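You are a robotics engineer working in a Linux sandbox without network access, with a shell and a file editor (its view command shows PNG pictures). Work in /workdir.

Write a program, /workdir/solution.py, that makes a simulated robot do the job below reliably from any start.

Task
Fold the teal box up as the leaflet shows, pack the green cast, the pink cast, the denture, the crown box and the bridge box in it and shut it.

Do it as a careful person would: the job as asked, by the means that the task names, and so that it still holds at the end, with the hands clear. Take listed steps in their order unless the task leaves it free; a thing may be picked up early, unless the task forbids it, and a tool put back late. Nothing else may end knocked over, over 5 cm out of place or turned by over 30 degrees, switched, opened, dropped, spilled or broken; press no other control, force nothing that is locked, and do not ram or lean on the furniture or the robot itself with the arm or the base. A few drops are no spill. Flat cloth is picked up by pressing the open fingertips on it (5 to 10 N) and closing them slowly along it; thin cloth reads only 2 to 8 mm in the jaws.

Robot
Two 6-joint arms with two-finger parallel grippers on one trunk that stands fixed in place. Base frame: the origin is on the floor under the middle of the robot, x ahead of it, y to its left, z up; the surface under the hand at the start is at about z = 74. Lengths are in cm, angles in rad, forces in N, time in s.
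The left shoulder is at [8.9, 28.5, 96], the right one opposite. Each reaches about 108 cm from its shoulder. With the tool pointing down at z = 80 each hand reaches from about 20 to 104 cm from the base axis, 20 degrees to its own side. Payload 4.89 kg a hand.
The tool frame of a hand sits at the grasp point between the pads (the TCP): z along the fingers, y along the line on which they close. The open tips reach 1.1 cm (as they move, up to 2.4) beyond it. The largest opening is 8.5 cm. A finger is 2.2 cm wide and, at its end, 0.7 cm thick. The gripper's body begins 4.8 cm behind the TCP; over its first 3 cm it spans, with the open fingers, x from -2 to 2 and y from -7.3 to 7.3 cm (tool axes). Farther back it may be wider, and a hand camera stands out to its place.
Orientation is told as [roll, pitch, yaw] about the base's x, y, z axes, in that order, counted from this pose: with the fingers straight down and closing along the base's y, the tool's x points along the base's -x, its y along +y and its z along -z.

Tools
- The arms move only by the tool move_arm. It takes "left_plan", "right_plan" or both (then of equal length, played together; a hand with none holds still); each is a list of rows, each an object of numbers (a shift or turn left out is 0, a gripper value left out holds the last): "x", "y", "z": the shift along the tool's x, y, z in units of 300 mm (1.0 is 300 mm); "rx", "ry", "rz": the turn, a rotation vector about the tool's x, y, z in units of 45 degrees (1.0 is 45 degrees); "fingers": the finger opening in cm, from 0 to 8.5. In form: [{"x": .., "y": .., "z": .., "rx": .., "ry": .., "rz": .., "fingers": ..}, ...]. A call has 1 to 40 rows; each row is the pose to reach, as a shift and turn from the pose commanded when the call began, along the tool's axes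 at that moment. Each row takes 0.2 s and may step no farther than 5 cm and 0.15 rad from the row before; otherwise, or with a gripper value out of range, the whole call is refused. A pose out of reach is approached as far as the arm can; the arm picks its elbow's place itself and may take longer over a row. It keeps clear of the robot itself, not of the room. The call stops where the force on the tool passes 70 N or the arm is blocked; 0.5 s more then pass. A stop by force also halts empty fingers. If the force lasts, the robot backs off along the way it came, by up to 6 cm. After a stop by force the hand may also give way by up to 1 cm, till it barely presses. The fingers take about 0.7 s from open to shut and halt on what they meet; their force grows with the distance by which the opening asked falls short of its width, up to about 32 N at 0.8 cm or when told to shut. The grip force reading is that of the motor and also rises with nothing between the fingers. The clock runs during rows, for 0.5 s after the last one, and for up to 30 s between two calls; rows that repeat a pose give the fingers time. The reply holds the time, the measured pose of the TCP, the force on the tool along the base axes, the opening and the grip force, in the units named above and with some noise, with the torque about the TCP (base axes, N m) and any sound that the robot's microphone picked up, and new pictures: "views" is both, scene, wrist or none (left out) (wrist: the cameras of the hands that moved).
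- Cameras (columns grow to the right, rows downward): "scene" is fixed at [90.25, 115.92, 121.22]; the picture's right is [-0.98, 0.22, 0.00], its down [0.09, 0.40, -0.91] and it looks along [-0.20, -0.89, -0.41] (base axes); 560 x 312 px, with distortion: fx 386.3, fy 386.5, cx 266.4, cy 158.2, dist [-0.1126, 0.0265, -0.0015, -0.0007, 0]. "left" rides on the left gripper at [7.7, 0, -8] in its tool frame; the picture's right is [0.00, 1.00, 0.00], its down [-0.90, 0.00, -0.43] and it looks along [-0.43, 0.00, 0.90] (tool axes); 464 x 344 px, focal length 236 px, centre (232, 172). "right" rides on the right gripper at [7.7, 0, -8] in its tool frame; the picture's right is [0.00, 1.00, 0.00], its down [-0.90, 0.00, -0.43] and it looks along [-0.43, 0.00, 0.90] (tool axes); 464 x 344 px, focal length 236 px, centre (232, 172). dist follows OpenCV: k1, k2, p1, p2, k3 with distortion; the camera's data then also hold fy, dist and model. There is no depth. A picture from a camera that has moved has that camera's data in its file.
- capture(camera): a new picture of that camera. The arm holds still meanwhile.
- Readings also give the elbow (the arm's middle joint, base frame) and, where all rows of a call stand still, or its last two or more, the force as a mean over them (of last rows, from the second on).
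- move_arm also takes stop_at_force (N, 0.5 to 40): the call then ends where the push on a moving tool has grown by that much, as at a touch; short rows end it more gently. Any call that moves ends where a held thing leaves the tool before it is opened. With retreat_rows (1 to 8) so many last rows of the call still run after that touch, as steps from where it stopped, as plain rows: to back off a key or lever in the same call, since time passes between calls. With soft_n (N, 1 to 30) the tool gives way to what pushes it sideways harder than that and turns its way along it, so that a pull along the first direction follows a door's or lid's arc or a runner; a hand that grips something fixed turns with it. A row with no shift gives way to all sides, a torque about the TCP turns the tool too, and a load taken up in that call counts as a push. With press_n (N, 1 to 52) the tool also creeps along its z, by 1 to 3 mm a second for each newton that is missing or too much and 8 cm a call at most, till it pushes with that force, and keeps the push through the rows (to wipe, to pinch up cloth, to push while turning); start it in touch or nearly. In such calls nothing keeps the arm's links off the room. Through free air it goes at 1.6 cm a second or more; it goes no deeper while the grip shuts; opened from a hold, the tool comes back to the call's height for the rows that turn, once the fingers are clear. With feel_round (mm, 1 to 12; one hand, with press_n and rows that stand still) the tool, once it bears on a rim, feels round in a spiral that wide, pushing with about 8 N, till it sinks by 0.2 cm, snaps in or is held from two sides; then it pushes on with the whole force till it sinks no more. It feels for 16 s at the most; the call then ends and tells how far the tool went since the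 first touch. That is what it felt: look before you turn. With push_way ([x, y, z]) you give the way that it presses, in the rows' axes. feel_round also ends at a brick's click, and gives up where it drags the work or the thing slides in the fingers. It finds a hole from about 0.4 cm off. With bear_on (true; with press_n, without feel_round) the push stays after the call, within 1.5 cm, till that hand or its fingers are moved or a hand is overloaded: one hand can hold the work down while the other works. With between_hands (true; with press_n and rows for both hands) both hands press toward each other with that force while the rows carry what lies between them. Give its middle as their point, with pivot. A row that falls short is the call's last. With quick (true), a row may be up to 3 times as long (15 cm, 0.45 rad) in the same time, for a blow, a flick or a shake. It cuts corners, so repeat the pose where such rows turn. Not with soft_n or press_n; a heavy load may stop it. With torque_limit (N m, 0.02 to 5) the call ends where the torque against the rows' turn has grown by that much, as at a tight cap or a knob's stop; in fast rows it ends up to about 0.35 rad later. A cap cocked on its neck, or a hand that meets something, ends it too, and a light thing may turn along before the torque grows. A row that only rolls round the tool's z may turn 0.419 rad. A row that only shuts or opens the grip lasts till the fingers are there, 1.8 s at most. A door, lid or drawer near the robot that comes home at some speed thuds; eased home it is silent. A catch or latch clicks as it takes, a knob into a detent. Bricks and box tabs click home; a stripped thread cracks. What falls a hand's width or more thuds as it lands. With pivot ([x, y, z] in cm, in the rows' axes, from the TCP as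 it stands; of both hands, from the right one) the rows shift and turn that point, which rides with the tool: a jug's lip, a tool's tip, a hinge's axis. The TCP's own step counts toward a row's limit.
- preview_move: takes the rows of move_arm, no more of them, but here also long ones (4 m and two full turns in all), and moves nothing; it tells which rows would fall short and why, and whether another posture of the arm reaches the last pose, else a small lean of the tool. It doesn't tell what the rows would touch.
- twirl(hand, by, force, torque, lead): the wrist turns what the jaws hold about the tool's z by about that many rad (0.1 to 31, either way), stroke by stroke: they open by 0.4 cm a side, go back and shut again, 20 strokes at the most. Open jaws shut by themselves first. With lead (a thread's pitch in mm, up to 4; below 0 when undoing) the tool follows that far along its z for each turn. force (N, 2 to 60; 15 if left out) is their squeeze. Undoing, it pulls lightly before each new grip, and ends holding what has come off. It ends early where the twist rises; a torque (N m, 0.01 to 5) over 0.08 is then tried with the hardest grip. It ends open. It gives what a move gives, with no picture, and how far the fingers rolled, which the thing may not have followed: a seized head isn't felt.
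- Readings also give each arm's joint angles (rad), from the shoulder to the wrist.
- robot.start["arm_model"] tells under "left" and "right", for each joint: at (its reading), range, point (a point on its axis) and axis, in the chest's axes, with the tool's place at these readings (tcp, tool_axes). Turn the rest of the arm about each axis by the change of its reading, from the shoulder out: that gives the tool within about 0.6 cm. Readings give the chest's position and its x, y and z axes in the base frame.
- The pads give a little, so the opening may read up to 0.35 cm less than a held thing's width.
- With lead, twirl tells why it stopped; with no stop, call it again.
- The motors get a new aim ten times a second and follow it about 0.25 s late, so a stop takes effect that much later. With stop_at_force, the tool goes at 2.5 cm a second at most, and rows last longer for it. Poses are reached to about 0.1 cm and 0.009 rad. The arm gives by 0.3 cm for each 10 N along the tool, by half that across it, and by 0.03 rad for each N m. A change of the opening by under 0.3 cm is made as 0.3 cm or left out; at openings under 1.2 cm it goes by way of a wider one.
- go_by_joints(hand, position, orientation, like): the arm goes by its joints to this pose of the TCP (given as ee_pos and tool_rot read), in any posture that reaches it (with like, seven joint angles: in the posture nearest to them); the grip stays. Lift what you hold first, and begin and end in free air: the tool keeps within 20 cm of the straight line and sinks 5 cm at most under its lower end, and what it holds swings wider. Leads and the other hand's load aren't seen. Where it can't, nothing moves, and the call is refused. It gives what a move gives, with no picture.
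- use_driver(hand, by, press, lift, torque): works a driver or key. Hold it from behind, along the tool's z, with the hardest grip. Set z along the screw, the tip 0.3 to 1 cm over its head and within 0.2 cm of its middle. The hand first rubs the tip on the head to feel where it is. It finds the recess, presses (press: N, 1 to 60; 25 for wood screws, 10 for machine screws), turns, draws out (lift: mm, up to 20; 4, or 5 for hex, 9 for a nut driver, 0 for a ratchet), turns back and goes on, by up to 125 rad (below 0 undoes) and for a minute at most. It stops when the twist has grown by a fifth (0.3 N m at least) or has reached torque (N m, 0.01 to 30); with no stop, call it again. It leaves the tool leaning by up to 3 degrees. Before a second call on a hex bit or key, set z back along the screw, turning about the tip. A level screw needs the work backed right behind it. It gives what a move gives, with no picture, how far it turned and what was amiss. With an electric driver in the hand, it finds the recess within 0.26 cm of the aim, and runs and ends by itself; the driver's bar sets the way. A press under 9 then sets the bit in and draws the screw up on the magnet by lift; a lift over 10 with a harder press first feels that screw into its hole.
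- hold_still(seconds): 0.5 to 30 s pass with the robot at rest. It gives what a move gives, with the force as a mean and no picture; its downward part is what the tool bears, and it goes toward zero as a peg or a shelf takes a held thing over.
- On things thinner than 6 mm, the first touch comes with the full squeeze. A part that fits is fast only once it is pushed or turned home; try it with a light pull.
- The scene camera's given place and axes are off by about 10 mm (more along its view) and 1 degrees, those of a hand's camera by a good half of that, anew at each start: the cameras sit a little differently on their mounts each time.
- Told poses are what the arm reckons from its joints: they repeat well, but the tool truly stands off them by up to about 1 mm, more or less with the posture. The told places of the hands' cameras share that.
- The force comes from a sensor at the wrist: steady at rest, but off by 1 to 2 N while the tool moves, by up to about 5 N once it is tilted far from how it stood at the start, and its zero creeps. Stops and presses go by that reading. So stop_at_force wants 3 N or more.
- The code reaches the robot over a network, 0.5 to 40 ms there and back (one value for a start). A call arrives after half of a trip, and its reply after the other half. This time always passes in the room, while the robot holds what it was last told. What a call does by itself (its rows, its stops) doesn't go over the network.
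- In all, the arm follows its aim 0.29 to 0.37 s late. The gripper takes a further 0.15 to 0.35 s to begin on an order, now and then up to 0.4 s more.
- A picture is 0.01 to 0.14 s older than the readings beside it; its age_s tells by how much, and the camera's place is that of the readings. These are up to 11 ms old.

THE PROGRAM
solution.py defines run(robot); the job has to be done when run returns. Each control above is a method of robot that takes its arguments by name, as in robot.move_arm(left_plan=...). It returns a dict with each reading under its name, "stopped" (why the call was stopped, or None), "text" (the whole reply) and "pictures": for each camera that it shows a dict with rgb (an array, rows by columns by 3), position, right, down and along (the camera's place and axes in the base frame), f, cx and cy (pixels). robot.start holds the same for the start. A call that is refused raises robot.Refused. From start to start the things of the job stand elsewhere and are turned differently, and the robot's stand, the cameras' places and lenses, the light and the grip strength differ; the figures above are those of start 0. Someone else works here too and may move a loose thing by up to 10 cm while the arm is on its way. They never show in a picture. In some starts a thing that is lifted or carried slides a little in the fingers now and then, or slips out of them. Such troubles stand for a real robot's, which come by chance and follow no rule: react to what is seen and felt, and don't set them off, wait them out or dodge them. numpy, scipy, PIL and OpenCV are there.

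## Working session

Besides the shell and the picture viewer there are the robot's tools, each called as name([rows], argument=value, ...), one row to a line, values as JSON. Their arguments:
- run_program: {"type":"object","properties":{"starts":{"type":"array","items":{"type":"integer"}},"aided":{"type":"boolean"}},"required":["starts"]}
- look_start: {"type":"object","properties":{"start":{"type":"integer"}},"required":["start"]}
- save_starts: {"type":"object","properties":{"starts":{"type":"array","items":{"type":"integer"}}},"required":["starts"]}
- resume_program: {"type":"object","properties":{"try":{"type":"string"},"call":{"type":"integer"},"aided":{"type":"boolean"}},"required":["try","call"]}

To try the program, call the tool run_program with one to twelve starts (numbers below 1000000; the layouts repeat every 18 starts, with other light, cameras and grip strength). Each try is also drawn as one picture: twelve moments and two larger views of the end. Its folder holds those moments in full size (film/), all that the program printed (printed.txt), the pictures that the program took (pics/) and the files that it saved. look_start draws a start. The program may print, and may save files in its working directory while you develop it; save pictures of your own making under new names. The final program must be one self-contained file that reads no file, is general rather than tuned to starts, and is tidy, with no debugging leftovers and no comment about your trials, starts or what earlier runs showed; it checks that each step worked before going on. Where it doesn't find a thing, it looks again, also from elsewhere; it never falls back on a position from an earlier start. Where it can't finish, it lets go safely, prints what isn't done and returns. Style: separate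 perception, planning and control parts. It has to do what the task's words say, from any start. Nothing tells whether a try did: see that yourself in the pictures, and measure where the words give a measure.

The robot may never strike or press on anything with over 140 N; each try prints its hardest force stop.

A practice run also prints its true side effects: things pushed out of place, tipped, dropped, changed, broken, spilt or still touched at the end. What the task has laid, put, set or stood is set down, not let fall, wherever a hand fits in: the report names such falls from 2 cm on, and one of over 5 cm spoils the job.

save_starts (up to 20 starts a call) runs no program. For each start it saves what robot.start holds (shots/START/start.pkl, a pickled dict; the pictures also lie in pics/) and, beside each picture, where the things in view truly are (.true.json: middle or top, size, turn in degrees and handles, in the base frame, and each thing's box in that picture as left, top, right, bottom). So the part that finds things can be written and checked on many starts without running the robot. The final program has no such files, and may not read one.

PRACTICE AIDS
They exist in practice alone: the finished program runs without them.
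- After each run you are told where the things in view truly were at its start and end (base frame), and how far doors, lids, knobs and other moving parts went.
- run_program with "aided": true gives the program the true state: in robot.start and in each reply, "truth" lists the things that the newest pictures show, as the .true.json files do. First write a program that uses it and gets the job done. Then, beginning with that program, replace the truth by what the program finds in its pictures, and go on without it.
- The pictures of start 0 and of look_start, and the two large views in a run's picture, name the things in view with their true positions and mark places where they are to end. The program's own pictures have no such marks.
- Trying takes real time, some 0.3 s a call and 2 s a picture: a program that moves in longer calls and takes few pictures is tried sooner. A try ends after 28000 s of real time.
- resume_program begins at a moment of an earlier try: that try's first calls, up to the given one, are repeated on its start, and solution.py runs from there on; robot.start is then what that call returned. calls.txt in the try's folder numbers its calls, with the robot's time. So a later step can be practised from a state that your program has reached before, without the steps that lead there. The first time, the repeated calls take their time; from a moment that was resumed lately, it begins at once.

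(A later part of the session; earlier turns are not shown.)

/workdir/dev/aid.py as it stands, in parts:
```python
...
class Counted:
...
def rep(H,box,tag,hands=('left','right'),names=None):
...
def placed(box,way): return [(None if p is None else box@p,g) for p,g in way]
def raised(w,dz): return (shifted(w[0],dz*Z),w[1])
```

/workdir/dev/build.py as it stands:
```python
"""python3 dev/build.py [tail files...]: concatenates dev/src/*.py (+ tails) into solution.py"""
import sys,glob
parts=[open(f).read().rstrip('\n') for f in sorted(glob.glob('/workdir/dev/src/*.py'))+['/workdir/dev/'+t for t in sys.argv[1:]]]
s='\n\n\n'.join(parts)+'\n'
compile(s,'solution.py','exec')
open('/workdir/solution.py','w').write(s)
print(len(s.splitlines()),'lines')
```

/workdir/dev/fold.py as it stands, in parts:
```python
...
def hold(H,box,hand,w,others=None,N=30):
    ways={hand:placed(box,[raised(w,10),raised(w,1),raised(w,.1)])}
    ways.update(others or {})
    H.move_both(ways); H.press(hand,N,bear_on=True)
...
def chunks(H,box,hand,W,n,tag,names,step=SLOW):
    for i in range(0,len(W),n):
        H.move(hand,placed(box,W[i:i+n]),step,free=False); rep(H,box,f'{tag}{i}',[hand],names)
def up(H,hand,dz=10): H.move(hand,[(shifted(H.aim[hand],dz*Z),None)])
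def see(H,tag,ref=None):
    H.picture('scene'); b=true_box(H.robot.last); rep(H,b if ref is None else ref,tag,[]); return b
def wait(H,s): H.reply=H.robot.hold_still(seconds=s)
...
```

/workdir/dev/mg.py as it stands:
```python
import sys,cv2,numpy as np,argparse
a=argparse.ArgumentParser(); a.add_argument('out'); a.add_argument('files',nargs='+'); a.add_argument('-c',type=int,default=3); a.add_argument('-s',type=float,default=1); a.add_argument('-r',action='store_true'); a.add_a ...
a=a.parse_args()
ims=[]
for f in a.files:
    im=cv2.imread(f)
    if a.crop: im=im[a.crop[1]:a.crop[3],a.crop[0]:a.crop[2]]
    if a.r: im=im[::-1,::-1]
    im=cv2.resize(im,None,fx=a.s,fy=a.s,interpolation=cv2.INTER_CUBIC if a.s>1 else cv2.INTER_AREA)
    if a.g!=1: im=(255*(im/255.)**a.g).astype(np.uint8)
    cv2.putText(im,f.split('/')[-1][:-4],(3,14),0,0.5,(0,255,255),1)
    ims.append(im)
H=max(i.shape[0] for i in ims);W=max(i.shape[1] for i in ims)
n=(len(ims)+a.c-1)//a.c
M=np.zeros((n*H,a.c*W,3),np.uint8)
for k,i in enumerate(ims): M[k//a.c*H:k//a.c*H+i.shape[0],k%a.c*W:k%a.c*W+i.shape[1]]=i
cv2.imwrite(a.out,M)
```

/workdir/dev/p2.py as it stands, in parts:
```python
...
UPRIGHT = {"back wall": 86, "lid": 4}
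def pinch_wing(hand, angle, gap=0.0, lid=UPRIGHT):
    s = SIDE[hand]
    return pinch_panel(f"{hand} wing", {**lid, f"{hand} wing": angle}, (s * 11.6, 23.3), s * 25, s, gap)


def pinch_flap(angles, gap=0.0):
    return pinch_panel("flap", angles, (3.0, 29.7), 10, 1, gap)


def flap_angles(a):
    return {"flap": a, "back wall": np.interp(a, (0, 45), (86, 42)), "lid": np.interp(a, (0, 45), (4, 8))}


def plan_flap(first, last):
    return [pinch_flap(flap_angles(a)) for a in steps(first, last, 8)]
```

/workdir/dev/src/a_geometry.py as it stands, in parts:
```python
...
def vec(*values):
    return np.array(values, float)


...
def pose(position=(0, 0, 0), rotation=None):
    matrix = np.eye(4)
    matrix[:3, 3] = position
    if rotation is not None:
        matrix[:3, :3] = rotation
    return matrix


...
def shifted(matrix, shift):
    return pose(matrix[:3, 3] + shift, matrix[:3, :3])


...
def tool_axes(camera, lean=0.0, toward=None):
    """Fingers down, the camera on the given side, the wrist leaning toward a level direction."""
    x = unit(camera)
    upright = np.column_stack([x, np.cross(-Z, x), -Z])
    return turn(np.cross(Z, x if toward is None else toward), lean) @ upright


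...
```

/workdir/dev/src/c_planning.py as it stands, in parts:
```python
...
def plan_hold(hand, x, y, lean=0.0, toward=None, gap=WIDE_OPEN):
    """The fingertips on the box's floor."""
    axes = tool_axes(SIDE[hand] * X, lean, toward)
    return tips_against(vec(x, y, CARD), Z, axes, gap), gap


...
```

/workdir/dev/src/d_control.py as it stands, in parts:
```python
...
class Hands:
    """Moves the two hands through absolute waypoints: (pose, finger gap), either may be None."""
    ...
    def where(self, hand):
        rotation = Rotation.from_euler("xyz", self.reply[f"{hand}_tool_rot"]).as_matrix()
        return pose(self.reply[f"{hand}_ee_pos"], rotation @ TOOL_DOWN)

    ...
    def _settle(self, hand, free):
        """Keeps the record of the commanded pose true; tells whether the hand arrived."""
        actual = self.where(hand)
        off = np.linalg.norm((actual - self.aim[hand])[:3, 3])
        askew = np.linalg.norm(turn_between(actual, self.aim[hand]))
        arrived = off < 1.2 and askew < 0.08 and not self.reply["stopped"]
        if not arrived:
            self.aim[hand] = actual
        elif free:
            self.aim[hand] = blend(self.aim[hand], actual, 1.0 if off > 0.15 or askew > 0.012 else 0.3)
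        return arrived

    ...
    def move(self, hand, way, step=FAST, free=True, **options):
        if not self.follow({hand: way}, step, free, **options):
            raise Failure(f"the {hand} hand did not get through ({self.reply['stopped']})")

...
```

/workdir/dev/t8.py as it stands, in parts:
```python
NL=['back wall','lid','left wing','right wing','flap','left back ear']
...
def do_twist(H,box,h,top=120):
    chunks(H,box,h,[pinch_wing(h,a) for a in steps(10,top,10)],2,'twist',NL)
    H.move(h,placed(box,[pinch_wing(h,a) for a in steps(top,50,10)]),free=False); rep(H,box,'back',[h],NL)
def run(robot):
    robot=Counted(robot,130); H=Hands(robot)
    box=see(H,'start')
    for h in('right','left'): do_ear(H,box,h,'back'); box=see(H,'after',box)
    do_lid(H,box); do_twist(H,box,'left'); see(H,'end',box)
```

resume_program(try="runs/026_start0", call=130, aided=true)

```text
start 0: the program ran to its end; ended at 332 s after 47 calls; force stops 0; side effects: case box is still touched; case box left dust is still touched; picture: runs/027_start0/film.png
truly, at the start (base frame, cm): teal box middle [70.1, 18.4, 74.1], turned -26.0 degrees; green cast middle [87.8, 61.0, 75.3], turned 139.0 degrees; teal box inside top [70.2, 18.5, 74.3], turned -26.0 degrees; pink cast middle [102.7, 57.6, 75.3], turned 34.0 degrees; denture middle [52.0, -7.0, 75.0], turned -132.0 degrees; crown box middle [71.9, -9.0, 75.1], turned -21.0 degrees; bridge box middle [44.0, 12.1, 75.1], turned -93.0 degrees; teal box left back ear middle [63.7, 33.5, 74.1], turned to 0.0 degrees (shut 90.0, open 0.0); teal box left side middle [59.0, 23.9, 74.1], turned to 0.0 degrees (shut 90.0, open 0.0); teal box inner wall middle [62.5, 3.1, 74.1], turned to -0.0 degrees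 (shut 90.0, open 0.0); teal box left lid wing middle [69.5, 42.8, 74.1], turned to 0.0 degrees (shut 90.0, open 0.0); teal box wall top middle [63.9, 5.8, 74.1], turned to -0.0 degrees (shut 90.0, open 0.0); teal box front wall middle [65.2, 8.6, 74.1], turned to -0.0 degrees (shut 90.0, open 0.0); teal box left front ear middle [54.2, 14.2, 74.1], turned to -0.0 degrees (shut 90.0, open 0.0); teal box back wall middle [74.9, 28.2, 74.1], turned to -0.0 degrees (shut 90.0, open 0.0); teal box right front ear middle [76.4, 3.2, 74.1], turned to -0.0 degrees (shut 90.0, open 0.0)
truly, at the end (base frame, cm): teal box middle [54.8, 5.8, 74.1], turned -67.0 degrees; green cast middle [87.8, 61.0, 75.3], turned 139.0 degrees; teal box inside top [55.0, 5.9, 74.3], turned -67.0 degrees; pink cast middle [102.7, 57.6, 75.3], turned 34.0 degrees; crown box middle [66.0, -36.0, 75.1], turned -21.0 degrees; teal box left lid wing middle [57.0, 18.2, 87.6], turned to 51.1 degrees (shut 90.0, open 0.0); teal box right side middle [58.6, -3.0, 76.9], turned to 90.2 degrees (shut 90.0, open 0.0); teal box inner wall middle [48.0, 2.9, 76.9], turned to 84.8 degrees (shut 90.0, open 0.0); teal box front wall middle [47.3, 2.6, 76.9], turned to 89.5 degrees (shut 90.0, open 0.0); teal box right back ear middle [64.7, 2.8, 76.9], turned to 89.4 degrees (shut 90.0, open 0.0); teal box wall top middle [47.6, 2.7, 79.6], turned to 94.4 degrees (shut 90.0, open 0.0); teal box back wall middle [62.5, 9.2, 76.9], turned to 85.3 degrees (shut 90.0, open 0.0); teal box lid middle [62.7, 9.2, 87.3], turned to 4.9 degrees (shut 90.0, open 0.0); teal box lid flap middle [62.7, 9.2, 97.2], turned to 0.0 degrees (shut 90.0, open 0.0); teal box left back ear middle [59.4, 15.1, 76.9], turned to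 89.3 degrees (shut 90.0, open 0.0); teal box left side middle [51.0, 14.7, 76.9], turned to 89.9 degrees (shut 90.0, open 0.0)
truly, parts that move: teal box left back ear turns from 90 (shut) to 0 (open) degrees: 0 at the start, -36 to 145.4 on the way, 89.3 at the end; teal box left side turns from 90 (shut) to 0 (open) degrees: 0 at the start, 0 to 90.2 on the way, 89.9 at the end; teal box inner wall turns from 90 (shut) to 0 (open) degrees: -0 at the start, -0 to 109 on the way, 84.8 at the end; teal box left lid wing turns from 90 (shut) to 0 (open) degrees: 0 at the start, 0 to 118.9 on the way, 51.1 at the end; teal box wall top turns from 90 (shut) to 0 (open) degrees: -0 at the start, -0 to 98 on the way, 94.4 at the end; teal box front wall turns from 90 (shut) to 0 (open) degrees: -0 at the start, -0 to 90.5 on the way, 89.5 at the end; teal box left front ear turns from 90 (shut) to 0 (open) degrees: -0 at the start, -0 to -0 on the way, -0 at the end; teal box back wall turns from 90 (shut) to 0 (open) degrees: -0 at the start, -0.5 to 87.9 on the way, 85.3 at the end
0 RS=90 LBE=85 RBE=86 FW=90 WT=95 IW=85
[160] bite 0.20 push 5.3 t=302 box 0.05,0.05,-0.4 z74.1 tl0 |l [-15.    22.94   0.06] F[-5.   0.6 -0.7] M[ 24.  10. -10.] g4.60 | BW=0 LW=0 LBE=85
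[161] scoop0 t=303 box 0.12,0.11,-0.7 z74.1 tl0 |l [-14.85  22.9    0.51] F[-3.8  0.1 -1.8] M[ 18.   5. -10.] g4.60 | BW=3 LW=3 LBE=85
[162] scoop3 t=304 box 0.12,0.11,-0.7 z74.1 tl0 |l [-14.81  23.11   0.48] F[-1.  -0.1 -2. ] M[ 6. 13.  2.] g4.60 | BW=2 LW=2 LBE=85
[163] scoop6 t=307 box 0.16,0.14,-1.0 z74.1 tl0 |l [-14.6   23.21   0.7 ] F[-1.8 -1.5 -0.4] M[ 16. -17.   8.] g4.60 | BW=3 LW=2 LBE=85
[164] raise0 t=308 box 0.17,0.16,-1.1 z74.1 tl0 |l [-14.51  21.96   3.82] F[-6.7  1.5 -0.7] M[ 15. -23.  26.] g4.63 | BW=10 LW=3 LBE=85
[165] raise3 t=310 box 0.19,0.18,-1.4 z74.1 tl0 |l [-13.92  19.33   7.97] F[-6.7  1.7  0.2] M[ 17. -21.  23.] g4.68 | BW=25 LW=7 LBE=85
[166] raise6 t=312 box 0.20,0.20,-1.4 z74.1 tl0 |l [-13.3   15.47  11.09] F[-5.   1.   0.9] M[ 12. -22.  13.] g4.63 | BW=45 LW=7 LBE=87
[167] raise9 t=314 box 0.20,0.20,-1.4 z74.1 tl0 |l [-13.15  10.7   13.27] F[-3.4 -0.3 -0.1] M[ 14. -21.  10.] g4.63 | BW=66 LW=6 LBE=88
[168] raise12 t=316 box 0.20,0.20,-1.4 z74.1 tl0 |l [-13.12   5.46  13.98] F[-2.  -0.3  0.3] M[ 19. -16.   8.] g4.63 | BW=88 LW=4 LBE=90
[169] pinch t=320 box 0.20,0.20,-1.4 z74.1 tl0 |l [-11.56   8.64  15.29] F[-3.   0.7  1. ] M[ 42. -32.  14.] g0.29 | BW=88 LW=2 LBE=90
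[170] twist0 t=321 box 0.19,0.22,-1.4 z74.1 tl0 |l [-11.41   7.82  15.29] F[-2.   0.6  1.8] M[ 33. -47. -12.] g0.31 | BW=88 LID=3 LW=21 LBE=90
[171] twist2 t=322 box 0.17,0.20,-1.2 z74.1 tl0 |l [-10.93   7.04  15.28] F[-0.  -0.1  2.3] M[ 34. -31. -18.] g0.31 | BW=87 LID=3 LW=41 LBE=89
[172] twist4 t=324 box 0.17,0.20,-1.1 z74.1 tl0 |l [-10.24   6.43  15.29] F[ 0.2 -0.2  2.9] M[ 41. -37. -26.] g0.31 | BW=87 LID=4 LW=60 FLAP=0
[173] twist6 t=325 box 0.14,0.21,-1.1 z74.1 tl0 |l [-9.42  6.16 15.26] F[ 2.8 -0.4  2.9] M[ 32. -29. -39.] g0.31 | BW=86 LID=4 LW=80 FLAP=0
[174] twist8 t=327 box 0.08,0.24,-0.6 z74.1 tl0 |l [-8.53  6.23 15.31] F[ 4.5 -0.7  1.4] M[ 28. -13. -38.] g0.31 | BW=85 LID=5 LW=100 FLAP=0
[175] twist10 t=329 box 0.03,0.27,-0.5 z74.1 tl0 |l [-7.76  6.48 15.3 ] F[ 6.6 -0.8  1.5] M[ 18.  -6. -40.] g0.31 | BW=85 LID=5 LW=119 FLAP=0
[176] back t=332 box 0.04,0.27,-0.5 z74.1 tl0 |l [-10.84   6.74  15.31] F[-6.7 -1.1  4. ] M[ 29. -16.  17.] g0.31 | BW=85 LID=5 LW=51 FLAP=0
[177] end t=332 box 0.04,0.27,-0.5 z74.1 tl0 | LS=90 RS=90 LBE=89 FW=90 WT=94 IW=85 BW=85 LID=5 LW=51
```

```bash
cd /workdir && cat runs/027_start0/printed.txt
```

```text
[131] start t=249 box 0.00,0.00,-0.0 z74.2 tl0 | LS=90 RS=90 LBE=-36 RBE=-33 FW=90 WT=94 IW=85
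[135] ear0 t=256 box -0.06,-0.29,0.1 z74.2 tl0 |r [10.95 11.76  2.25] F[ 0.  -0.4 -0.1] M[ 1. -8. -2.] g0.00 | RS=90 RBE=-1
[136] ear6 t=258 box -0.07,-0.29,0.1 z74.2 tl0 |r [ 7.09 11.22  2.27] F[0.7 0.6 0. ] M[-1. -5.  1.] g0.00 | RS=90 RBE=52
[137] ear12 t=260 box -0.07,-0.29,0.2 z74.2 tl0 |r [5.52 7.43 2.35] F[-0.8  0.6 -0.9] M[ 1. -6. -1.] g0.00 | RS=90 RBE=114
[138] ear18 t=261 box -0.07,-0.30,0.2 z74.2 tl0 |r [6.34 5.43 2.34] F[-1.4  0.6 -0.3] M[ -4. -11.  -1.] g0.00 | RS=90 RBE=147
[140] back t=269 box -0.08,-0.31,0.2 z74.2 tl0 |r [ 7.12 11.15  2.21] F[-1.  -0.6  0. ] M[  8. -12.  -3.] g0.00 | RS=90 RBE=86
[143] after t=272 box -0.08,-0.36,0.2 z74.2 tl0 | LS=90 RS=90 LBE=-36 RBE=86 FW=90 WT=95 IW=85
[147] ear0 t=279 box 0.00,-0.24,-0.2 z74.2 tl0 |l [-10.85  11.68   2.21] F[-0.8 -0.6 -0.7] M[ 5. -4. -1.] g0.00 | LS=90 LBE=-0
[148] ear6 t=281 box -0.01,-0.26,-0.3 z74.2 tl0 |l [-7.12 11.18  2.24] F[-1.9 -0.  -0.6] M[  7. -13.   0.] g0.00 | LS=90 LBE=52
[149] ear12 t=283 box -0.01,-0.26,-0.3 z74.2 tl0 |l [-5.5   7.44  2.39] F[-0.2  0.6 -0.5] M[ 7. -1. -3.] g0.00 | LS=90 LBE=113
[150] ear18 t=284 box -0.01,-0.26,-0.3 z74.2 tl0 |l [-6.22  5.43  2.4 ] F[ 0.4  0.2 -0.8] M[ 7. -3.  1.] g0.00 | LS=90 LBE=145
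[152] back t=292 box -0.01,-0.27,-0.2 z74.2 tl0 |l [-7.09 11.16  2.23] F[ 0.  -0.9 -0.8] M[13. -0.  2.] g0.00 | LS=90 LBE=85
[155] after t=294 box 0.00,-0.32,-0.3 z74.2 tl0 | LS=90 RS=90 LBE=85 RBE=86 FW=90 WT=95 IW=85
[160] bite 0.20 push 5.3 t=302 box 0.05,0.05,-0.4 z74.1 tl0 |l [-15.    22.94   0.06] F[-5.   0.6 -0.7] M[ 24.  10. -10.] g4.60 | BW=0 LW=0 LBE=85
[161] scoop0 t=303 box 0.12,0.11,-0.7 z74.1 tl0 |l [-14.85  22.9    0.51] F[-3.8  0.1 -1.8] M[ 18.   5. -10.] g4.60 | BW=3 LW=3 LBE=85
[162] scoop3 t=304 box 0.12,0.11,-0.7 z74.1 tl0 |l [-14.81  23.11   0.48] F[-1.  -0.1 -2. ] M[ 6. 13.  2.] g4.60 | BW=2 LW=2 LBE=85
[163] scoop6 t=307 box 0.16,0.14,-1.0 z74.1 tl0 |l [-14.6   23.21   0.7 ] F[-1.8 -1.5 -0.4] M[ 16. -17.   8.] g4.60 | BW=3 LW=2 LBE=85
[164] raise0 t=308 box 0.17,0.16,-1.1 z74.1 tl0 |l [-14.51  21.96   3.82] F[-6.7  1.5 -0.7] M[ 15. -23.  26.] g4.63 | BW=10 LW=3 LBE=85
[165] raise3 t=310 box 0.19,0.18,-1.4 z74.1 tl0 |l [-13.92  19.33   7.97] F[-6.7  1.7  0.2] M[ 17. -21.  23.] g4.68 | BW=25 LW=7 LBE=85
[166] raise6 t=312 box 0.20,0.20,-1.4 z74.1 tl0 |l [-13.3   15.47  11.09] F[-5.   1.   0.9] M[ 12. -22.  13.] g4.63 | BW=45 LW=7 LBE=87
[167] raise9 t=314 box 0.20,0.20,-1.4 z74.1 tl0 |l [-13.15  10.7   13.27] F[-3.4 -0.3 -0.1] M[ 14. -21.  10.] g4.63 | BW=66 LW=6 LBE=88
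[168] raise12 t=316 box 0.20,0.20,-1.4 z74.1 tl0 |l [-13.12   5.46  13.98] F[-2.  -0.3  0.3] M[ 19. -16.   8.] g4.63 | BW=88 LW=4 LBE=90
[169] pinch t=320 box 0.20,0.20,-1.4 z74.1 tl0 |l [-11.56   8.64  15.29] F[-3.   0.7  1. ] M[ 42. -32.  14.] g0.29 | BW=88 LW=2 LBE=90
[170] twist0 t=321 box 0.19,0.22,-1.4 z74.1 tl0 |l [-11.41   7.82  15.29] F[-2.   0.6  1.8] M[ 33. -47. -12.] g0.31 | BW=88 LID=3 LW=21 LBE=90
[171] twist2 t=322 box 0.17,0.20,-1.2 z74.1 tl0 |l [-10.93   7.04  15.28] F[-0.  -0.1  2.3] M[ 34. -31. -18.] g0.31 | BW=87 LID=3 LW=41 LBE=89
[172] twist4 t=324 box 0.17,0.20,-1.1 z74.1 tl0 |l [-10.24   6.43  15.29] F[ 0.2 -0.2  2.9] M[ 41. -37. -26.] g0.31 | BW=87 LID=4 LW=60 FLAP=0
[173] twist6 t=325 box 0.14,0.21,-1.1 z74.1 tl0 |l [-9.42  6.16 15.26] F[ 2.8 -0.4  2.9] M[ 32. -29. -39.] g0.31 | BW=86 LID=4 LW=80 FLAP=0
[174] twist8 t=327 box 0.08,0.24,-0.6 z74.1 tl0 |l [-8.53  6.23 15.31] F[ 4.5 -0.7  1.4] M[ 28. -13. -38.] g0.31 | BW=85 LID=5 LW=100 FLAP=0
[175] twist10 t=329 box 0.03,0.27,-0.5 z74.1 tl0 |l [-7.76  6.48 15.3 ] F[ 6.6 -0.8  1.5] M[ 18.  -6. -40.] g0.31 | BW=85 LID=5 LW=119 FLAP=0
[176] back t=332 box 0.04,0.27,-0.5 z74.1 tl0 |l [-10.84   6.74  15.31] F[-6.7 -1.1  4. ] M[ 29. -16.  17.] g0.31 | BW=85 LID=5 LW=51 FLAP=0
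[177] end t=332 box 0.04,0.27,-0.5 z74.1 tl0 | LS=90 RS=90 LBE=89 FW=90 WT=94 IW=85 BW=85 LID=5 LW=51
```

```bash
cd /workdir
python3 - <<'EOF'
s=open('dev/t8.py').read()
open('dev/fold2.py','w').write(s[:s.index('def run(')]+'''
def back_off(w,d): return (w[0]@pose((0,0,-d)),w[1])
def do_right_wing(H,box):
    h='right'; w=pinch_wing(h,0,4.0); hw=plan_hold('right',3.5,-.5,18,gap=6)
    H.move(h,placed(box,[raised(hw,8),(shifted(hw[0],vec(10,-2,18)),4),(shifted(back_off(w,8)[0],vec(3,0,0)),4),back_off(w,6),w])); rep(H,box,'at wing',['left',h],NL)
    H.move(h,[(None,0)]*4,free=False); rep(H,box,'pinch',['left',h],NL)
    do_twist(H,box,h,105)
    w=pinch_wing(h,50,3.0)
    H.move(h,placed(box,[w]*3+[back_off(w,9)]),free=False); rep(H,box,'off',['left',h],NL)
def do_flap(H,box):
    h='right'; w=pinch_flap(UPRIGHT,4.0)
    H.move(h,placed(box,[(shifted(back_off(w,8)[0],vec(6,0,0)),4),back_off(w,7),w]),free=False); H.move(h,[(None,0)]*4,free=False); rep(H,box,'flap pinch',['left',h],NL)
    w=pinch_wing('left',50,3.0); hw=plan_hold('left',-3.5,-.5,25,gap=6)
    H.move('left',placed(box,[w]*3+[back_off(w,8),(shifted(hw[0],vec(-10,-2,20)),6)]),free=False); rep(H,box,'left off',['left',h],NL)
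    hold(H,box,'left',hw,N=25)
    chunks(H,box,h,plan_flap(0,105),2,'flap',NL)
    H.move(h,placed(box,plan_flap(100,50)),free=False); rep(H,box,'back',[h],NL)
    w=pinch_flap(flap_angles(50),3.0)
    H.move(h,placed(box,[w]*3+[back_off(w,8)]),free=False); rep(H,box,'off',[h],NL)
    H.move('left',placed(box,[raised(hw,8),(shifted(hw[0],vec(-10,-2,20)),6)]))
''')
EOF
cat > dev/t9.py <<'EOF'
def run(robot):
    robot=Counted(robot,176); H=Hands(robot); H.gap['left']=0; H.gap['right']=6
    box=see(H,'start')
    do_right_wing(H,box); do_flap(H,box); see(H,'end',box); wait(H,8); see(H,'end',box); print(robot.ang)
EOF
python3 dev/build.py aid.py fold.py p2.py fold2.py t9.py
```

```text
697 lines
```

resume_program(try="runs/027_start0", call=176, aided=true)

```text
start 0: the program crashed; ended at 336 s after 2 calls; force stops 0; side effects: case box left dust is still touched; picture: runs/028_start0/film.png
truly, at the start (base frame, cm): teal box middle [70.1, 18.4, 74.1], turned -26.0 degrees; green cast middle [87.8, 61.0, 75.3], turned 139.0 degrees; teal box inside top [70.2, 18.5, 74.3], turned -26.0 degrees; pink cast middle [102.7, 57.6, 75.3], turned 34.0 degrees; denture middle [52.0, -7.0, 75.0], turned -132.0 degrees; crown box middle [71.9, -9.0, 75.1], turned -21.0 degrees; bridge box middle [44.0, 12.1, 75.1], turned -93.0 degrees; teal box left back ear middle [63.7, 33.5, 74.1], turned to 0.0 degrees (shut 90.0, open 0.0); teal box left side middle [59.0, 23.9, 74.1], turned to 0.0 degrees (shut 90.0, open 0.0); teal box inner wall middle [62.5, 3.1, 74.1], turned to -0.0 degrees (shut 90.0, open 0.0); teal box left lid wing middle [69.5, 42.8, 74.1], turned to 0.0 degrees (shut 90.0, open 0.0); teal box wall top middle [63.9, 5.8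, 74.1], turned to -0.0 degrees (shut 90.0, open 0.0); teal box front wall middle [65.2, 8.6, 74.1], turned to -0.0 degrees (shut 90.0, open 0.0); teal box left front ear middle [54.2, 14.2, 74.1], turned to -0.0 degrees (shut 90.0, open 0.0); teal box back wall middle [74.9, 28.2, 74.1], turned to -0.0 degrees (shut 90.0, open 0.0); teal box right front ear middle [76.4, 3.2, 74.1], turned to -0.0 degrees (shut 90.0, open 0.0)
truly, at the end (base frame, cm): teal box middle [54.7, 5.6, 74.2], turned -67.0 degrees; green cast middle [87.8, 61.0, 75.3], turned 139.0 degrees; teal box inside top [54.8, 5.7, 74.3], turned -67.0 degrees; pink cast middle [102.7, 57.6, 75.3], turned 34.0 degrees; crown box middle [66.0, -36.0, 75.1], turned -21.0 degrees; teal box right lid wing middle [67.1, -1.4, 87.7], turned to 0.0 degrees (shut 90.0, open 0.0); teal box left lid wing middle [57.1, 18.1, 87.6], turned to 51.0 degrees (shut 90.0, open 0.0); teal box lid middle [62.7, 9.0, 87.3], turned to 6.4 degrees (shut 90.0, open 0.0); teal box lid flap middle [62.7, 9.0, 97.2], turned to 0.0 degrees (shut 90.0, open 0.0); teal box right back ear middle [64.5, 2.5, 76.9], turned to 89.3 degrees (shut 90.0, open 0.0); teal box left back ear middle [59.3, 14.9, 76.9], turned to 89.2 degrees (shut 90.0, open 0.0); teal box left side middle [50.9, 14.5, 76.9], turned to 89.9 degrees (shut 90.0, open 0.0); teal box right side middle [58.4, -3.3, 77.0], turned to 90.2 degrees (shut 90.0, open 0.0); teal box back wall middle [62.5, 8.9, 76.9], turned to 83.8 degrees (shut 90.0, open 0.0); teal box wall top middle [47.5, 2.6, 79.6], turned to 94.4 degrees (shut 90.0, open 0.0); teal box inner wall middle [47.8, 2.7, 76.9], turned to 84.8 degrees (shut 90.0, open 0.0)
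truly, parts that move: teal box left back ear turns from 90 (shut) to 0 (open) degrees: 0 at the start, -36 to 145.4 on the way, 89.2 at the end; teal box left side turns from 90 (shut) to 0 (open) degrees: 0 at the start, 0 to 90.2 on the way, 89.9 at the end; teal box inner wall turns from 90 (shut) to 0 (open) degrees: -0 at the start, -0 to 85.3 on the way, 84.8 at the end; teal box left lid wing turns from 90 (shut) to 0 (open) degrees: 0 at the start, 0 to 118.9 on the way, 51 at the end; teal box wall top turns from 90 (shut) to 0 (open) degrees: -0 at the start, -0 to 95.1 on the way, 94.4 at the end; teal box front wall turns from 90 (shut) to 0 (open) degrees: -0 at the start, -0 to 89.6 on the way, 89.5 at the end; teal box left front ear turns from 90 (shut) to 0 (open) degrees: -0 at the start, -0 to -0 on the way, -0 at the end; teal box back wall turns from 90 (shut) to 0 (open) degrees: -0 at the start, -0.5 to 87.9 on the way, 83.8 at the end
[177] start t=332 box 0.00,0.00,0.0 z74.1 tl0 | LS=90 RS=90 LBE=89 FW=90 WT=94 IW=85 BW=85 LID=5 LW=51
Traceback (most recent call last):
  File "solution.py", line 697, in run
    do_right_wing(H,box); do_flap(H,box); see(H,'end',box); wait(H,8); see(H,'end',box); print(robot.ang)
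    ~~~~~~~~~~~~~^^^^^^^
  File "solution.py", line 676, in do_right_wing
    H.move(h,placed(box,[raised(hw,8),(shifted(hw[0],vec(10,-2,18)),4),(shifted(back_off(w,8)[0],vec(3,0,0)),4),back_off(w,6),w])); rep(H,box,'at wing',['left',h],NL)
    ~~~~~~^^^^^^^^^^^^^^^^^^^^^^^^^^^^^^^^^^^^^^^^^^^^^^^^^^^^^^^^^^^^^^^^^^^^^^^^^^^^^^^^^^^^^^^^^^^^^^^^^^^^^^^^^^^^^^^^^^^^^^^^
  File "solution.py", line 460, in move
    raise Failure(f"the {hand} hand did not get through ({self.reply['stopped']})")
<run_path>.Failure: the right hand did not get through (None)
```

```bash
cd /workdir && head -16 runs/028_start0/printed.txt
```

```text
[177] start t=332 box 0.00,0.00,0.0 z74.1 tl0 | LS=90 RS=90 LBE=89 FW=90 WT=94 IW=85 BW=85 LID=5 LW=51
Traceback (most recent call last):
  File "solution.py", line 697, in run
    do_right_wing(H,box); do_flap(H,box); see(H,'end',box); wait(H,8); see(H,'end',box); print(robot.ang)
    ~~~~~~~~~~~~~^^^^^^^
  File "solution.py", line 676, in do_right_wing
    H.move(h,placed(box,[raised(hw,8),(shifted(hw[0],vec(10,-2,18)),4),(shifted(back_off(w,8)[0],vec(3,0,0)),4),back_off(w,6),w])); rep(H,box,'at wing',['left',h],NL)
    ~~~~~~^^^^^^^^^^^^^^^^^^^^^^^^^^^^^^^^^^^^^^^^^^^^^^^^^^^^^^^^^^^^^^^^^^^^^^^^^^^^^^^^^^^^^^^^^^^^^^^^^^^^^^^^^^^^^^^^^^^^^^^^
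  File "solution.py", line 460, in move
    raise Failure(f"the {hand} hand did not get through ({self.reply['stopped']})")
<run_path>.Failure: the right hand did not get through (None)
```

```bash
cd /workdir && python3 - <<'EOF'
s=open('dev/src/d_control.py').read()
s=s.replace("arrived = off < 1.2 and","arrived = off < 2.0 and")
open('dev/src/d_control.py','w').write(s)
s=open('dev/fold2.py').read()
s=s.replace("    H.move(h,placed(box,[raised(hw,8),(shifted(hw[0],vec(10,-2,18))","    up(H,h,4)\n    H.move(h,placed(box,[raised(hw,8),(shifted(hw[0],vec(10,-2,18))")
s=s.replace("    H.move('left',placed(box,[raised(hw,8),","    up(H,'left',4); H.move('left',placed(box,[raised(hw,8),")
open('dev/fold2.py','w').write(s)
EOF
python3 dev/build.py aid.py fold.py p2.py fold2.py t9.py
```

```text
698 lines
```

resume_program(try="runs/027_start0", call=176, aided=true)

```text
start 0: the program ran to its end; ended at 394 s after 34 calls; force stops 0; side effects: none; picture: runs/029_start0/film.png
truly, at the start (base frame, cm): teal box middle [70.1, 18.4, 74.1], turned -26.0 degrees; green cast middle [87.8, 61.0, 75.3], turned 139.0 degrees; teal box inside top [70.2, 18.5, 74.3], turned -26.0 degrees; pink cast middle [102.7, 57.6, 75.3], turned 34.0 degrees; denture middle [52.0, -7.0, 75.0], turned -132.0 degrees; crown box middle [71.9, -9.0, 75.1], turned -21.0 degrees; bridge box middle [44.0, 12.1, 75.1], turned -93.0 degrees; teal box left back ear middle [63.7, 33.5, 74.1], turned to 0.0 degrees (shut 90.0, open 0.0); teal box left side middle [59.0, 23.9, 74.1], turned to 0.0 degrees (shut 90.0, open 0.0); teal box inner wall middle [62.5, 3.1, 74.1], turned to -0.0 degrees (shut 90.0, open 0.0); teal box left lid wing middle [69.5, 42.8, 74.1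], turned to 0.0 degrees (shut 90.0, open 0.0); teal box wall top middle [63.9, 5.8, 74.1], turned to -0.0 degrees (shut 90.0, open 0.0); teal box front wall middle [65.2, 8.6, 74.1], turned to -0.0 degrees (shut 90.0, open 0.0); teal box left front ear middle [54.2, 14.2, 74.1], turned to -0.0 degrees (shut 90.0, open 0.0); teal box back wall middle [74.9, 28.2, 74.1], turned to -0.0 degrees (shut 90.0, open 0.0); teal box right front ear middle [76.4, 3.2, 74.1], turned to -0.0 degrees (shut 90.0, open 0.0)
truly, at the end (base frame, cm): teal box middle [54.1, 5.3, 74.1], turned -66.0 degrees; green cast middle [87.8, 61.0, 75.3], turned 139.0 degrees; teal box inside top [54.3, 5.4, 74.3], turned -66.0 degrees; pink cast middle [102.7, 57.6, 75.3], turned 34.0 degrees; denture middle [56.0, -31.1, 75.0], turned -132.0 degrees; crown box middle [66.0, -36.0, 75.1], turned -21.0 degrees; bridge box middle [47.0, -22.0, 75.1], turned -93.0 degrees; teal box lid flap middle [76.6, 15.3, 89.2], turned to 52.8 degrees (shut 90.0, open 0.0); teal box right lid wing middle [74.7, 2.9, 83.7], turned to 49.6 degrees (shut 90.0, open 0.0); teal box lid middle [71.1, 12.8, 82.2], turned to -0.1 degrees (shut 90.0, open 0.0); teal box left side middle [50.2, 14.2, 76.9], turned to 89.9 degrees (shut 90.0, open 0.0); teal box left lid wing middle [66.2, 22.2, 83.7], turned to 50.9 degrees (shut 90.0, open 0.0); teal box left back ear middle [58.7, 14.7, 76.9], turned to 86.0 degrees (shut 90.0, open 0.0); teal box wall top middle [46.9, 2.2, 79.6], turned to 94.4 degrees (shut 90.0, open 0.0); teal box inner wall middle [47.3, 2.3, 76.9], turned to 84.9 degrees (shut 90.0, open 0.0); teal box right back ear middle [64.1, 2.4, 76.9], turned to 86.4 degrees (shut 90.0, open 0.0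)
truly, parts that move: teal box left back ear turns from 90 (shut) to 0 (open) degrees: 0 at the start, 0 to 89.3 on the way, 86 at the end; teal box left side turns from 90 (shut) to 0 (open) degrees: 0 at the start, 0 to 89.9 on the way, 89.9 at the end; teal box inner wall turns from 90 (shut) to 0 (open) degrees: -0 at the start, -0 to 84.9 on the way, 84.9 at the end; teal box left lid wing turns from 90 (shut) to 0 (open) degrees: 0 at the start, 0 to 51.9 on the way, 50.9 at the end; teal box wall top turns from 90 (shut) to 0 (open) degrees: -0 at the start, -0 to 94.4 on the way, 94.4 at the end; teal box front wall turns from 90 (shut) to 0 (open) degrees: -0 at the start, -0 to 89.5 on the way, 89.5 at the end; teal box left front ear turns from 90 (shut) to 0 (open) degrees: -0 at the start, -0 to -0 on the way, -0 at the end; teal box back wall turns from 90 (shut) to 0 (open) degrees: -0 at the start, -0 to 85.3 on the way, 37.8 at the end
 BW=82 LID=8 LW=51 RW=50 FLAP=0 LBE=89
[191] flap pinch t=358 box 0.13,-0.47,-0.4 z74.2 tl0 |l [-10.75   6.4   15.29] F[-2.1 -2.6  1.4] M[ 18. -16.   1.] g0.31 |r [ 3.01  8.49 21.64] F[-0.4  0.7  0.4] M[ -2.  -8. -10.] g0.31 | BW=82 LID=8 LW=51 RW=50 FLAP=0 LBE=89
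[192] left off t=362 box 0.16,-1.28,-0.1 z74.2 tl0 |l [-13.42  -2.44  20.78] F[-1.8 -1.2  0. ] M[ 17. -21.   6.] g6.01 |r [ 3.01  8.49 21.64] F[-0.6  0.5  0.6] M[-10. -10.  -4.] g0.29 | BW=80 LID=7 LW=51 RW=50 FLAP=2 LBE=89
[195] flap0 t=368 box 0.18,-1.43,0.1 z74.1 tl0 |r [ 2.98 10.82 21.27] F[-0.3 -1.6 -0.7] M[-21. -18.   0.] g0.29 | BW=74 LID=6 RW=50 FLAP=10 LBE=89
[196] flap2 t=369 box 0.17,-1.18,0.4 z74.1 tl0 |r [ 2.91 15.46 19.87] F[-1.5 -4.6 -1.7] M[-33.   4.  15.] g0.31 | BW=63 LID=4 RW=50 FLAP=24 LBE=88
[197] flap4 t=371 box 0.19,-0.96,0.5 z74.1 tl0 |r [ 2.85 19.72 17.48] F[-2.  -8.  -3.2] M[-37.  -0.   5.] g0.29 | BW=51 LID=3 RW=50 FLAP=39 LBE=87
[198] flap6 t=372 box 0.26,-0.73,0.7 z74.1 tl0 |r [ 2.82 21.57 16.06] F[-2.4 -6.7  0.5] M[-45.   2.  20.] g0.31 | BW=45 LID=2 RW=50 FLAP=54 LBE=87
[199] flap8 t=373 box 0.27,-0.65,0.7 z74.1 tl0 |r [ 2.83 21.43 16.08] F[-1.4 -5.1  1.1] M[-56.  29.  33.] g0.31 | BW=45 LID=2 RW=50 FLAP=68 LBE=87
[200] flap10 t=374 box 0.28,-0.63,0.7 z74.1 tl0 |r [ 2.84 21.27 15.98] F[-1.1 -5.2  1.9] M[-61.  28.  41.] g0.31 | BW=45 LID=2 RW=50 FLAP=83 LBE=87
[201] flap12 t=375 box 0.28,-0.63,0.7 z74.1 tl0 |r [ 2.85 21.1  15.81] F[-0.2 -6.3  2.2] M[-83.  13.  39.] g0.31 | BW=46 LID=2 RW=50 FLAP=98 LBE=87
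[202] flap14 t=376 box 0.28,-0.62,0.7 z74.1 tl0 |r [ 2.87 21.05 15.74] F[-0.2 -7.   2.6] M[-88.   8.  34.] g0.29 | BW=46 LID=2 RW=50 FLAP=106 LBE=87
[203] back t=379 box 0.28,-0.63,0.6 z74.1 tl0 |r [ 2.87 21.72 16.12] F[-3.1 -5.2  0.6] M[-16. -22.   3.] g0.31 | BW=46 LID=2 RW=50 FLAP=52 LBE=87
[204] off t=382 box 0.28,-0.64,0.6 z74.1 tl0 |r [ 4.41 20.45 24.16] F[0.4 0.1 0.2] M[-7.  6.  0.] g2.99 | BW=38 LID=0 RW=50 FLAP=53 LBE=86
   STOPPED 205 stopped in row 1 (left hand): the held thing left the tool; the commanded pose is now the measured one
[208] end t=385 box 0.20,-0.86,0.5 z74.1 tl0 | LS=90 LBE=86 RBE=86 FW=90 WT=94 IW=85 FLAP=53 LW=51
[210] end t=394 box 0.20,-0.86,0.5 z74.1 tl0 | LS=90 LBE=86 RBE=86 FW=90 WT=94 IW=85 FLAP=53 LW=51
{'left side': 89.9, 'right side': 90.2, 'left back ear': 86.0, 'right back ear': 86.4, 'front wall': 89.5, 'wall top': 94.4, 'inner wall': 84.9, 'back wall': 37.8, 'lid': -0.1, 'flap': 52.8, 'left wing': 50.9, 'right wing': 49.6}
```

```bash
cd /workdir && head -16 runs/029_start0/printed.txt
```

```text
[177] start t=332 box 0.00,0.00,0.0 z74.1 tl0 | LS=90 RS=90 LBE=89 RBE=89 FW=90 WT=94 IW=85 BW=85 LID=5 LW=51
   STOPPED 178 stopped in row 1 (right hand): the held thing left the tool; the commanded pose is now the measured one
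[180] at wing t=337 box 0.14,-0.30,-0.1 z74.1 tl0 |l [-10.79   6.42  15.25] F[-2.1 -1.6  1.4] M[ 18. -14.   1.] g0.31 |r [11.68  8.49 15.46] F[-0.4  0.1  0.1] M[-1. -5. -1.] g4.00 | BW=83 LID=7 LW=51 RW=0 FLAP=0 LBE=89
[181] pinch t=339 box 0.13,-0.33,-0.3 z74.2 tl0 |l [-10.77   6.42  15.25] F[-1.9 -1.6  1.2] M[ 14. -11.  -1.] g0.29 |r [11.62  8.48 15.28] F[-0.5  0.2  0.5] M[-5. -7. -2.] g0.29 | BW=83 LID=7 LW=51 RW=-0 FLAP=0 LBE=89
[182] twist0 t=341 box 0.10,-0.40,-0.6 z74.2 tl0 |r [11.51  7.67 15.29] F[-0.5 -0.9  0.5] M[-5. -4. 21.] g0.31 | BW=82 LID=7 LW=51 RW=18 FLAP=0 LBE=89
[183] twist2 t=342 box 0.01,-0.46,-0.8 z74.2 tl0 |r [11.11  7.   15.3 ] F[ 2.2 -0.6  0.7] M[-13.   5.  19.] g0.31 | BW=82 LID=8 LW=52 RW=37 FLAP=0 LBE=89
[184] twist4 t=344 box -0.05,-0.51,-1.0 z74.2 tl0 |r [10.54  6.43 15.31] F[ 3.5 -0.9  0.8] M[-7. 13. 16.] g0.31 | BW=82 LID=8 LW=52 RW=56 FLAP=0 LBE=89
[185] twist6 t=345 box -0.06,-0.50,-1.0 z74.2 tl0 |r [ 9.84  6.17 15.31] F[ 5.1 -0.1  1.2] M[-16.  16.  10.] g0.31 | BW=82 LID=8 LW=52 RW=75 FLAP=0 LBE=89
[186] twist8 t=347 box -0.05,-0.51,-1.0 z74.2 tl0 |r [ 9.1   6.08 15.31] F[ 4.5 -0.7  1.1] M[-6. 26. 14.] g0.29 | BW=82 LID=8 LW=52 RW=94 FLAP=0 LBE=89
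[187] twist10 t=348 box -0.09,-0.51,-1.0 z74.2 tl0 |r [ 8.69  6.17 15.28] F[ 6.1 -1.   2.1] M[-11.  25.   4.] g0.29 | BW=82 LID=8 LW=52 RW=104 FLAP=0 LBE=89
[188] back t=351 box 0.06,-0.49,-0.6 z74.2 tl0 |r [10.76  6.68 15.32] F[3.4 0.5 0.6] M[-12.   4. -10.] g0.31 | BW=82 LID=8 LW=52 RW=50 FLAP=0 LBE=89
[189] off t=353 box 0.08,-0.50,-0.6 z74.2 tl0 |l [-10.75   6.41  15.29] F[-2.3 -1.7  1. ] M[ 15. -16.  -1.] g0.31 |r [13.2   3.75 23.48] F[0.8 0.4 0.3] M[-9. 15.  4.] g2.99 | BW=82 LID=8 LW=51 RW=50 FLAP=0 LBE=89
[191] flap pinch t=358 box 0.13,-0.47,-0.4 z74.2 tl0 |l [-10.75   6.4   15.29] F[-2.1 -2.6  1.4] M[ 18. -16.   1.] g0.31 |r [ 3.01  8.49 21.64] F[-0.4  0.7  0.4] M[ -2.  -8. -10.] g0.31 | BW=82 LID=8 LW=51 RW=50 FLAP=0 LBE=89
[192] left off t=362 box 0.16,-1.28,-0.1 z74.2 tl0 |l [-13.42  -2.44  20.78] F[-1.8 -1.2  0. ] M[ 17. -21.   6.] g6.01 |r [ 3.01  8.49 21.64] F[-0.6  0.5  0.6] M[-10. -10.  -4.] g0.29 | BW=80 LID=7 LW=51 RW=50 FLAP=2 LBE=89
[195] flap0 t=368 box 0.18,-1.43,0.1 z74.1 tl0 |r [ 2.98 10.82 21.27] F[-0.3 -1.6 -0.7] M[-21. -18.   0.] g0.29 | BW=74 LID=6 RW=50 FLAP=10 LBE=89
[196] flap2 t=369 box 0.17,-1.18,0.4 z74.1 tl0 |r [ 2.91 15.46 19.87] F[-1.5 -4.6 -1.7] M[-33.   4.  15.] g0.31 | BW=63 LID=4 RW=50 FLAP=24 LBE=88
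```

```bash
cd /workdir
cat dev/t1.py; cat > dev/t10.py <<'EOF'
def run(robot):
    robot=Counted(robot,208); H=Hands(robot); out=[]
    def shot(h):
        r=robot.capture(camera=h); out.append((h,r['pictures'][h],H.where(h),r.get('truth')))
    box=see(H,'start')
    H.move('right',[(shifted(H.aim['right'],10*Z),8.5),(pose((58,-24,102),tool_axes(-X)),8.5)]); shot('right')
    H.move('right',[(pose((56,-28,88),tool_axes(-X)),8.5)]); shot('right')
    H.move('left',[(pose((50,30,100),tool_axes(-X)),8.5),(pose((85,58,100),tool_axes(-X)),8.5)]); shot('left')
    H.move('left',[(pose((87.8,61,85),tool_axes(-X)),8.5)]); shot('left')
    H.move('left',[(pose((96,57.6,85),tool_axes(-X,20)),8.5)]); shot('left')
    pickle.dump(out,open('shots.pkl','wb'))
    for o in out: print(o[3] and [ {k:v for k,v in t.items()} for t in o[3] if 'teal' not in t['name']])
EOF
python3 dev/build.py aid.py t10.py
```

```text
def run(robot):
    robot=Counted(robot); H=Hands(robot)
    H.picture('scene'); T=things(H.reply); box=true_box(H.reply)
    H.move('left',[(tips_at(vec(60,45,100),tool_axes(heading(180)),8.5),8.5)])
    for name,spot in(('crown box',(66,-36)),('denture',(56,-31)),('bridge box',(47,-22))):
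        t=T[name]; yaw=t['yaw']+(0 if name=='denture' else 90)
        cam=180+wrap(yaw+90-180,180); ax=tool_axes(heading(cam))
        g=tips_at(vec(*t['centre'][:2],74.5),ax,4); p=tips_at(vec(*spot,74.55),ax,4)
        H.move('right',[raised((g,8.5),10),raised((g,8.5),2),(g,8.5)]); H.set_gap('right',0,False); print(name,H.opening('right'),H.reply['right_grasp_force'])
        H.move('right',[raised((g,0),8),raised((p,0),8),raised((p,0),1.5)]); H.move('right',[(p,0)],GENTLE,False); H.set_gap('right',8.5); H.move('right',[raised((p,8.5),10)])
    H.move('right',[(tips_at(vec(50,-35,100),tool_axes(heading(180)),8.5),8.5)])
    rep(H,box,'parked')
    goal=flat_pose(55,6,74,-68)
    w=plan_hold('left',0,3)
    H.move('left',placed(box,[raised(w,15),raised(w,1),raised(w,.1)]))
    H.press('left',15); rep(H,box,'pressed',['left'])
    rel=inverse(box)@H.aim['left']
    mid=blend(box,goal,.5)
    H.press('left',15,[(mid@rel,None),(goal@rel,None)],1.5); rep(H,goal,'dragged',['left'])
    H.move('left',[(shifted(H.aim['left'],12*Z),None)]); H.picture('scene'); rep(H,goal,'up')
545 lines
```

resume_program(try="runs/029_start0", call=208, aided=true)

```text
start 0: the program crashed; ended at 386 s after 0 calls; force stops 0; side effects: none; picture: runs/030_start0/film.png
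truly, at the start (base frame, cm): teal box middle [70.1, 18.4, 74.1], turned -26.0 degrees; green cast middle [87.8, 61.0, 75.3], turned 139.0 degrees; teal box inside top [70.2, 18.5, 74.3], turned -26.0 degrees; pink cast middle [102.7, 57.6, 75.3], turned 34.0 degrees; denture middle [52.0, -7.0, 75.0], turned -132.0 degrees; crown box middle [71.9, -9.0, 75.1], turned -21.0 degrees; bridge box middle [44.0, 12.1, 75.1], turned -93.0 degrees; teal box left back ear middle [63.7, 33.5, 74.1], turned to 0.0 degrees (shut 90.0, open 0.0); teal box left side middle [59.0, 23.9, 74.1], turned to 0.0 degrees (shut 90.0, open 0.0); teal box inner wall middle [62.5, 3.1, 74.1], turned to -0.0 degrees (shut 90.0, open 0.0); teal box left lid wing middle [69.5, 42.8, 74.1], turned to 0.0 degrees (shut 90.0, open 0.0); teal box wall top middle [63.9, 5.8, 74.1], turned to -0.0 degrees (shut 90.0, open 0.0); teal box front wall middle [65.2, 8.6, 74.1], turned to -0.0 degrees (shut 90.0, open 0.0); teal box left front ear middle [54.2, 14.2, 74.1], turned to -0.0 degrees (shut 90.0, open 0.0); teal box back wall middle [74.9, 28.2, 74.1], turned to -0.0 degrees (shut 90.0, open 0.0); teal box right front ear middle [76.4, 3.2, 74.1], turned to -0.0 degrees (shut 90.0, open 0.0)
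truly, at the end (base frame, cm): teal box middle [54.1, 5.3, 74.1], turned -66.0 degrees; green cast middle [87.8, 61.0, 75.3], turned 139.0 degrees; teal box inside top [54.3, 5.4, 74.3], turned -66.0 degrees; pink cast middle [102.7, 57.6, 75.3], turned 34.0 degrees; denture middle [56.0, -31.1, 75.0], turned -132.0 degrees; crown box middle [66.0, -36.0, 75.1], turned -21.0 degrees; bridge box middle [47.0, -22.0, 75.1], turned -93.0 degrees; teal box lid flap middle [76.6, 15.3, 89.2], turned to 52.8 degrees (shut 90.0, open 0.0); teal box right lid wing middle [74.7, 2.9, 83.7], turned to 49.6 degrees (shut 90.0, open 0.0); teal box lid middle [71.1, 12.8, 82.2], turned to -0.1 degrees (shut 90.0, open 0.0); teal box left side middle [50.2, 14.2, 76.9], turned to 89.9 degrees (shut 90.0, open 0.0); teal box left lid wing middle [66.2, 22.2, 83.7], turned to 50.9 degrees (shut 90.0, open 0.0); teal box left back ear middle [58.7, 14.7, 76.9], turned to 86.0 degrees (shut 90.0, open 0.0); teal box wall top middle [46.9, 2.2, 79.6], turned to 94.4 degrees (shut 90.0, open 0.0); teal box inner wall middle [47.3, 2.3, 76.9], turned to 84.9 degrees (shut 90.0, open 0.0); teal box right back ear middle [64.1, 2.4, 76.9], turned to 86.4 degrees (shut 90.0, open 0.0)
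truly, parts that move: teal box left back ear turns from 90 (shut) to 0 (open) degrees: 0 at the start, 0 to 89.3 on the way, 86 at the end; teal box left side turns from 90 (shut) to 0 (open) degrees: 0 at the start, 0 to 89.9 on the way, 89.9 at the end; teal box inner wall turns from 90 (shut) to 0 (open) degrees: -0 at the start, -0 to 84.9 on the way, 84.9 at the end; teal box left lid wing turns from 90 (shut) to 0 (open) degrees: 0 at the start, 0 to 51.9 on the way, 50.9 at the end; teal box wall top turns from 90 (shut) to 0 (open) degrees: -0 at the start, -0 to 94.4 on the way, 94.4 at the end; teal box front wall turns from 90 (shut) to 0 (open) degrees: -0 at the start, -0 to 89.5 on the way, 89.5 at the end; teal box left front ear turns from 90 (shut) to 0 (open) degrees: -0 at the start, -0 to -0 on the way, -0 at the end; teal box back wall turns from 90 (shut) to 0 (open) degrees: -0 at the start, -0 to 85.3 on the way, 37.8 at the end
Traceback (most recent call last):
  File "solution.py", line 538, in run
    box=see(H,'start')
        ^^^
NameError: name 'see' is not defined. Did you mean: 'set'?
```

```bash
cd /workdir && ls runs/030_start0 runs/030_start0/pics; python3 dev/mg.py v/a.png runs/030_start0/pics/*right.png runs/030_start0/pics/*left.png -c 3 -s 1
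```

```text
runs/030_start0:
calls.txt
film
film.png
pics
printed.txt
solution.py

runs/030_start0/pics:
257_scene.json
257_scene.png[ WARN:0@0.013] global loadsave.cpp:275 findDecoder imread_('runs/030_start0/pics/*right.png'): can't open/read file: check file path/integrity
Traceback (most recent call last):
  File "/workdir/dev/mg.py", line 9, in <module>
    im=cv2.resize(im,None,fx=a.s,fy=a.s,interpolation=cv2.INTER_CUBIC if a.s>1 else cv2.INTER_AREA)
cv2.error: OpenCV(4.12.0) /io/opencv/modules/imgproc/src/resize.cpp:4208: error: (-215:Assertion failed) !ssize.empty() in function 'resize'
```

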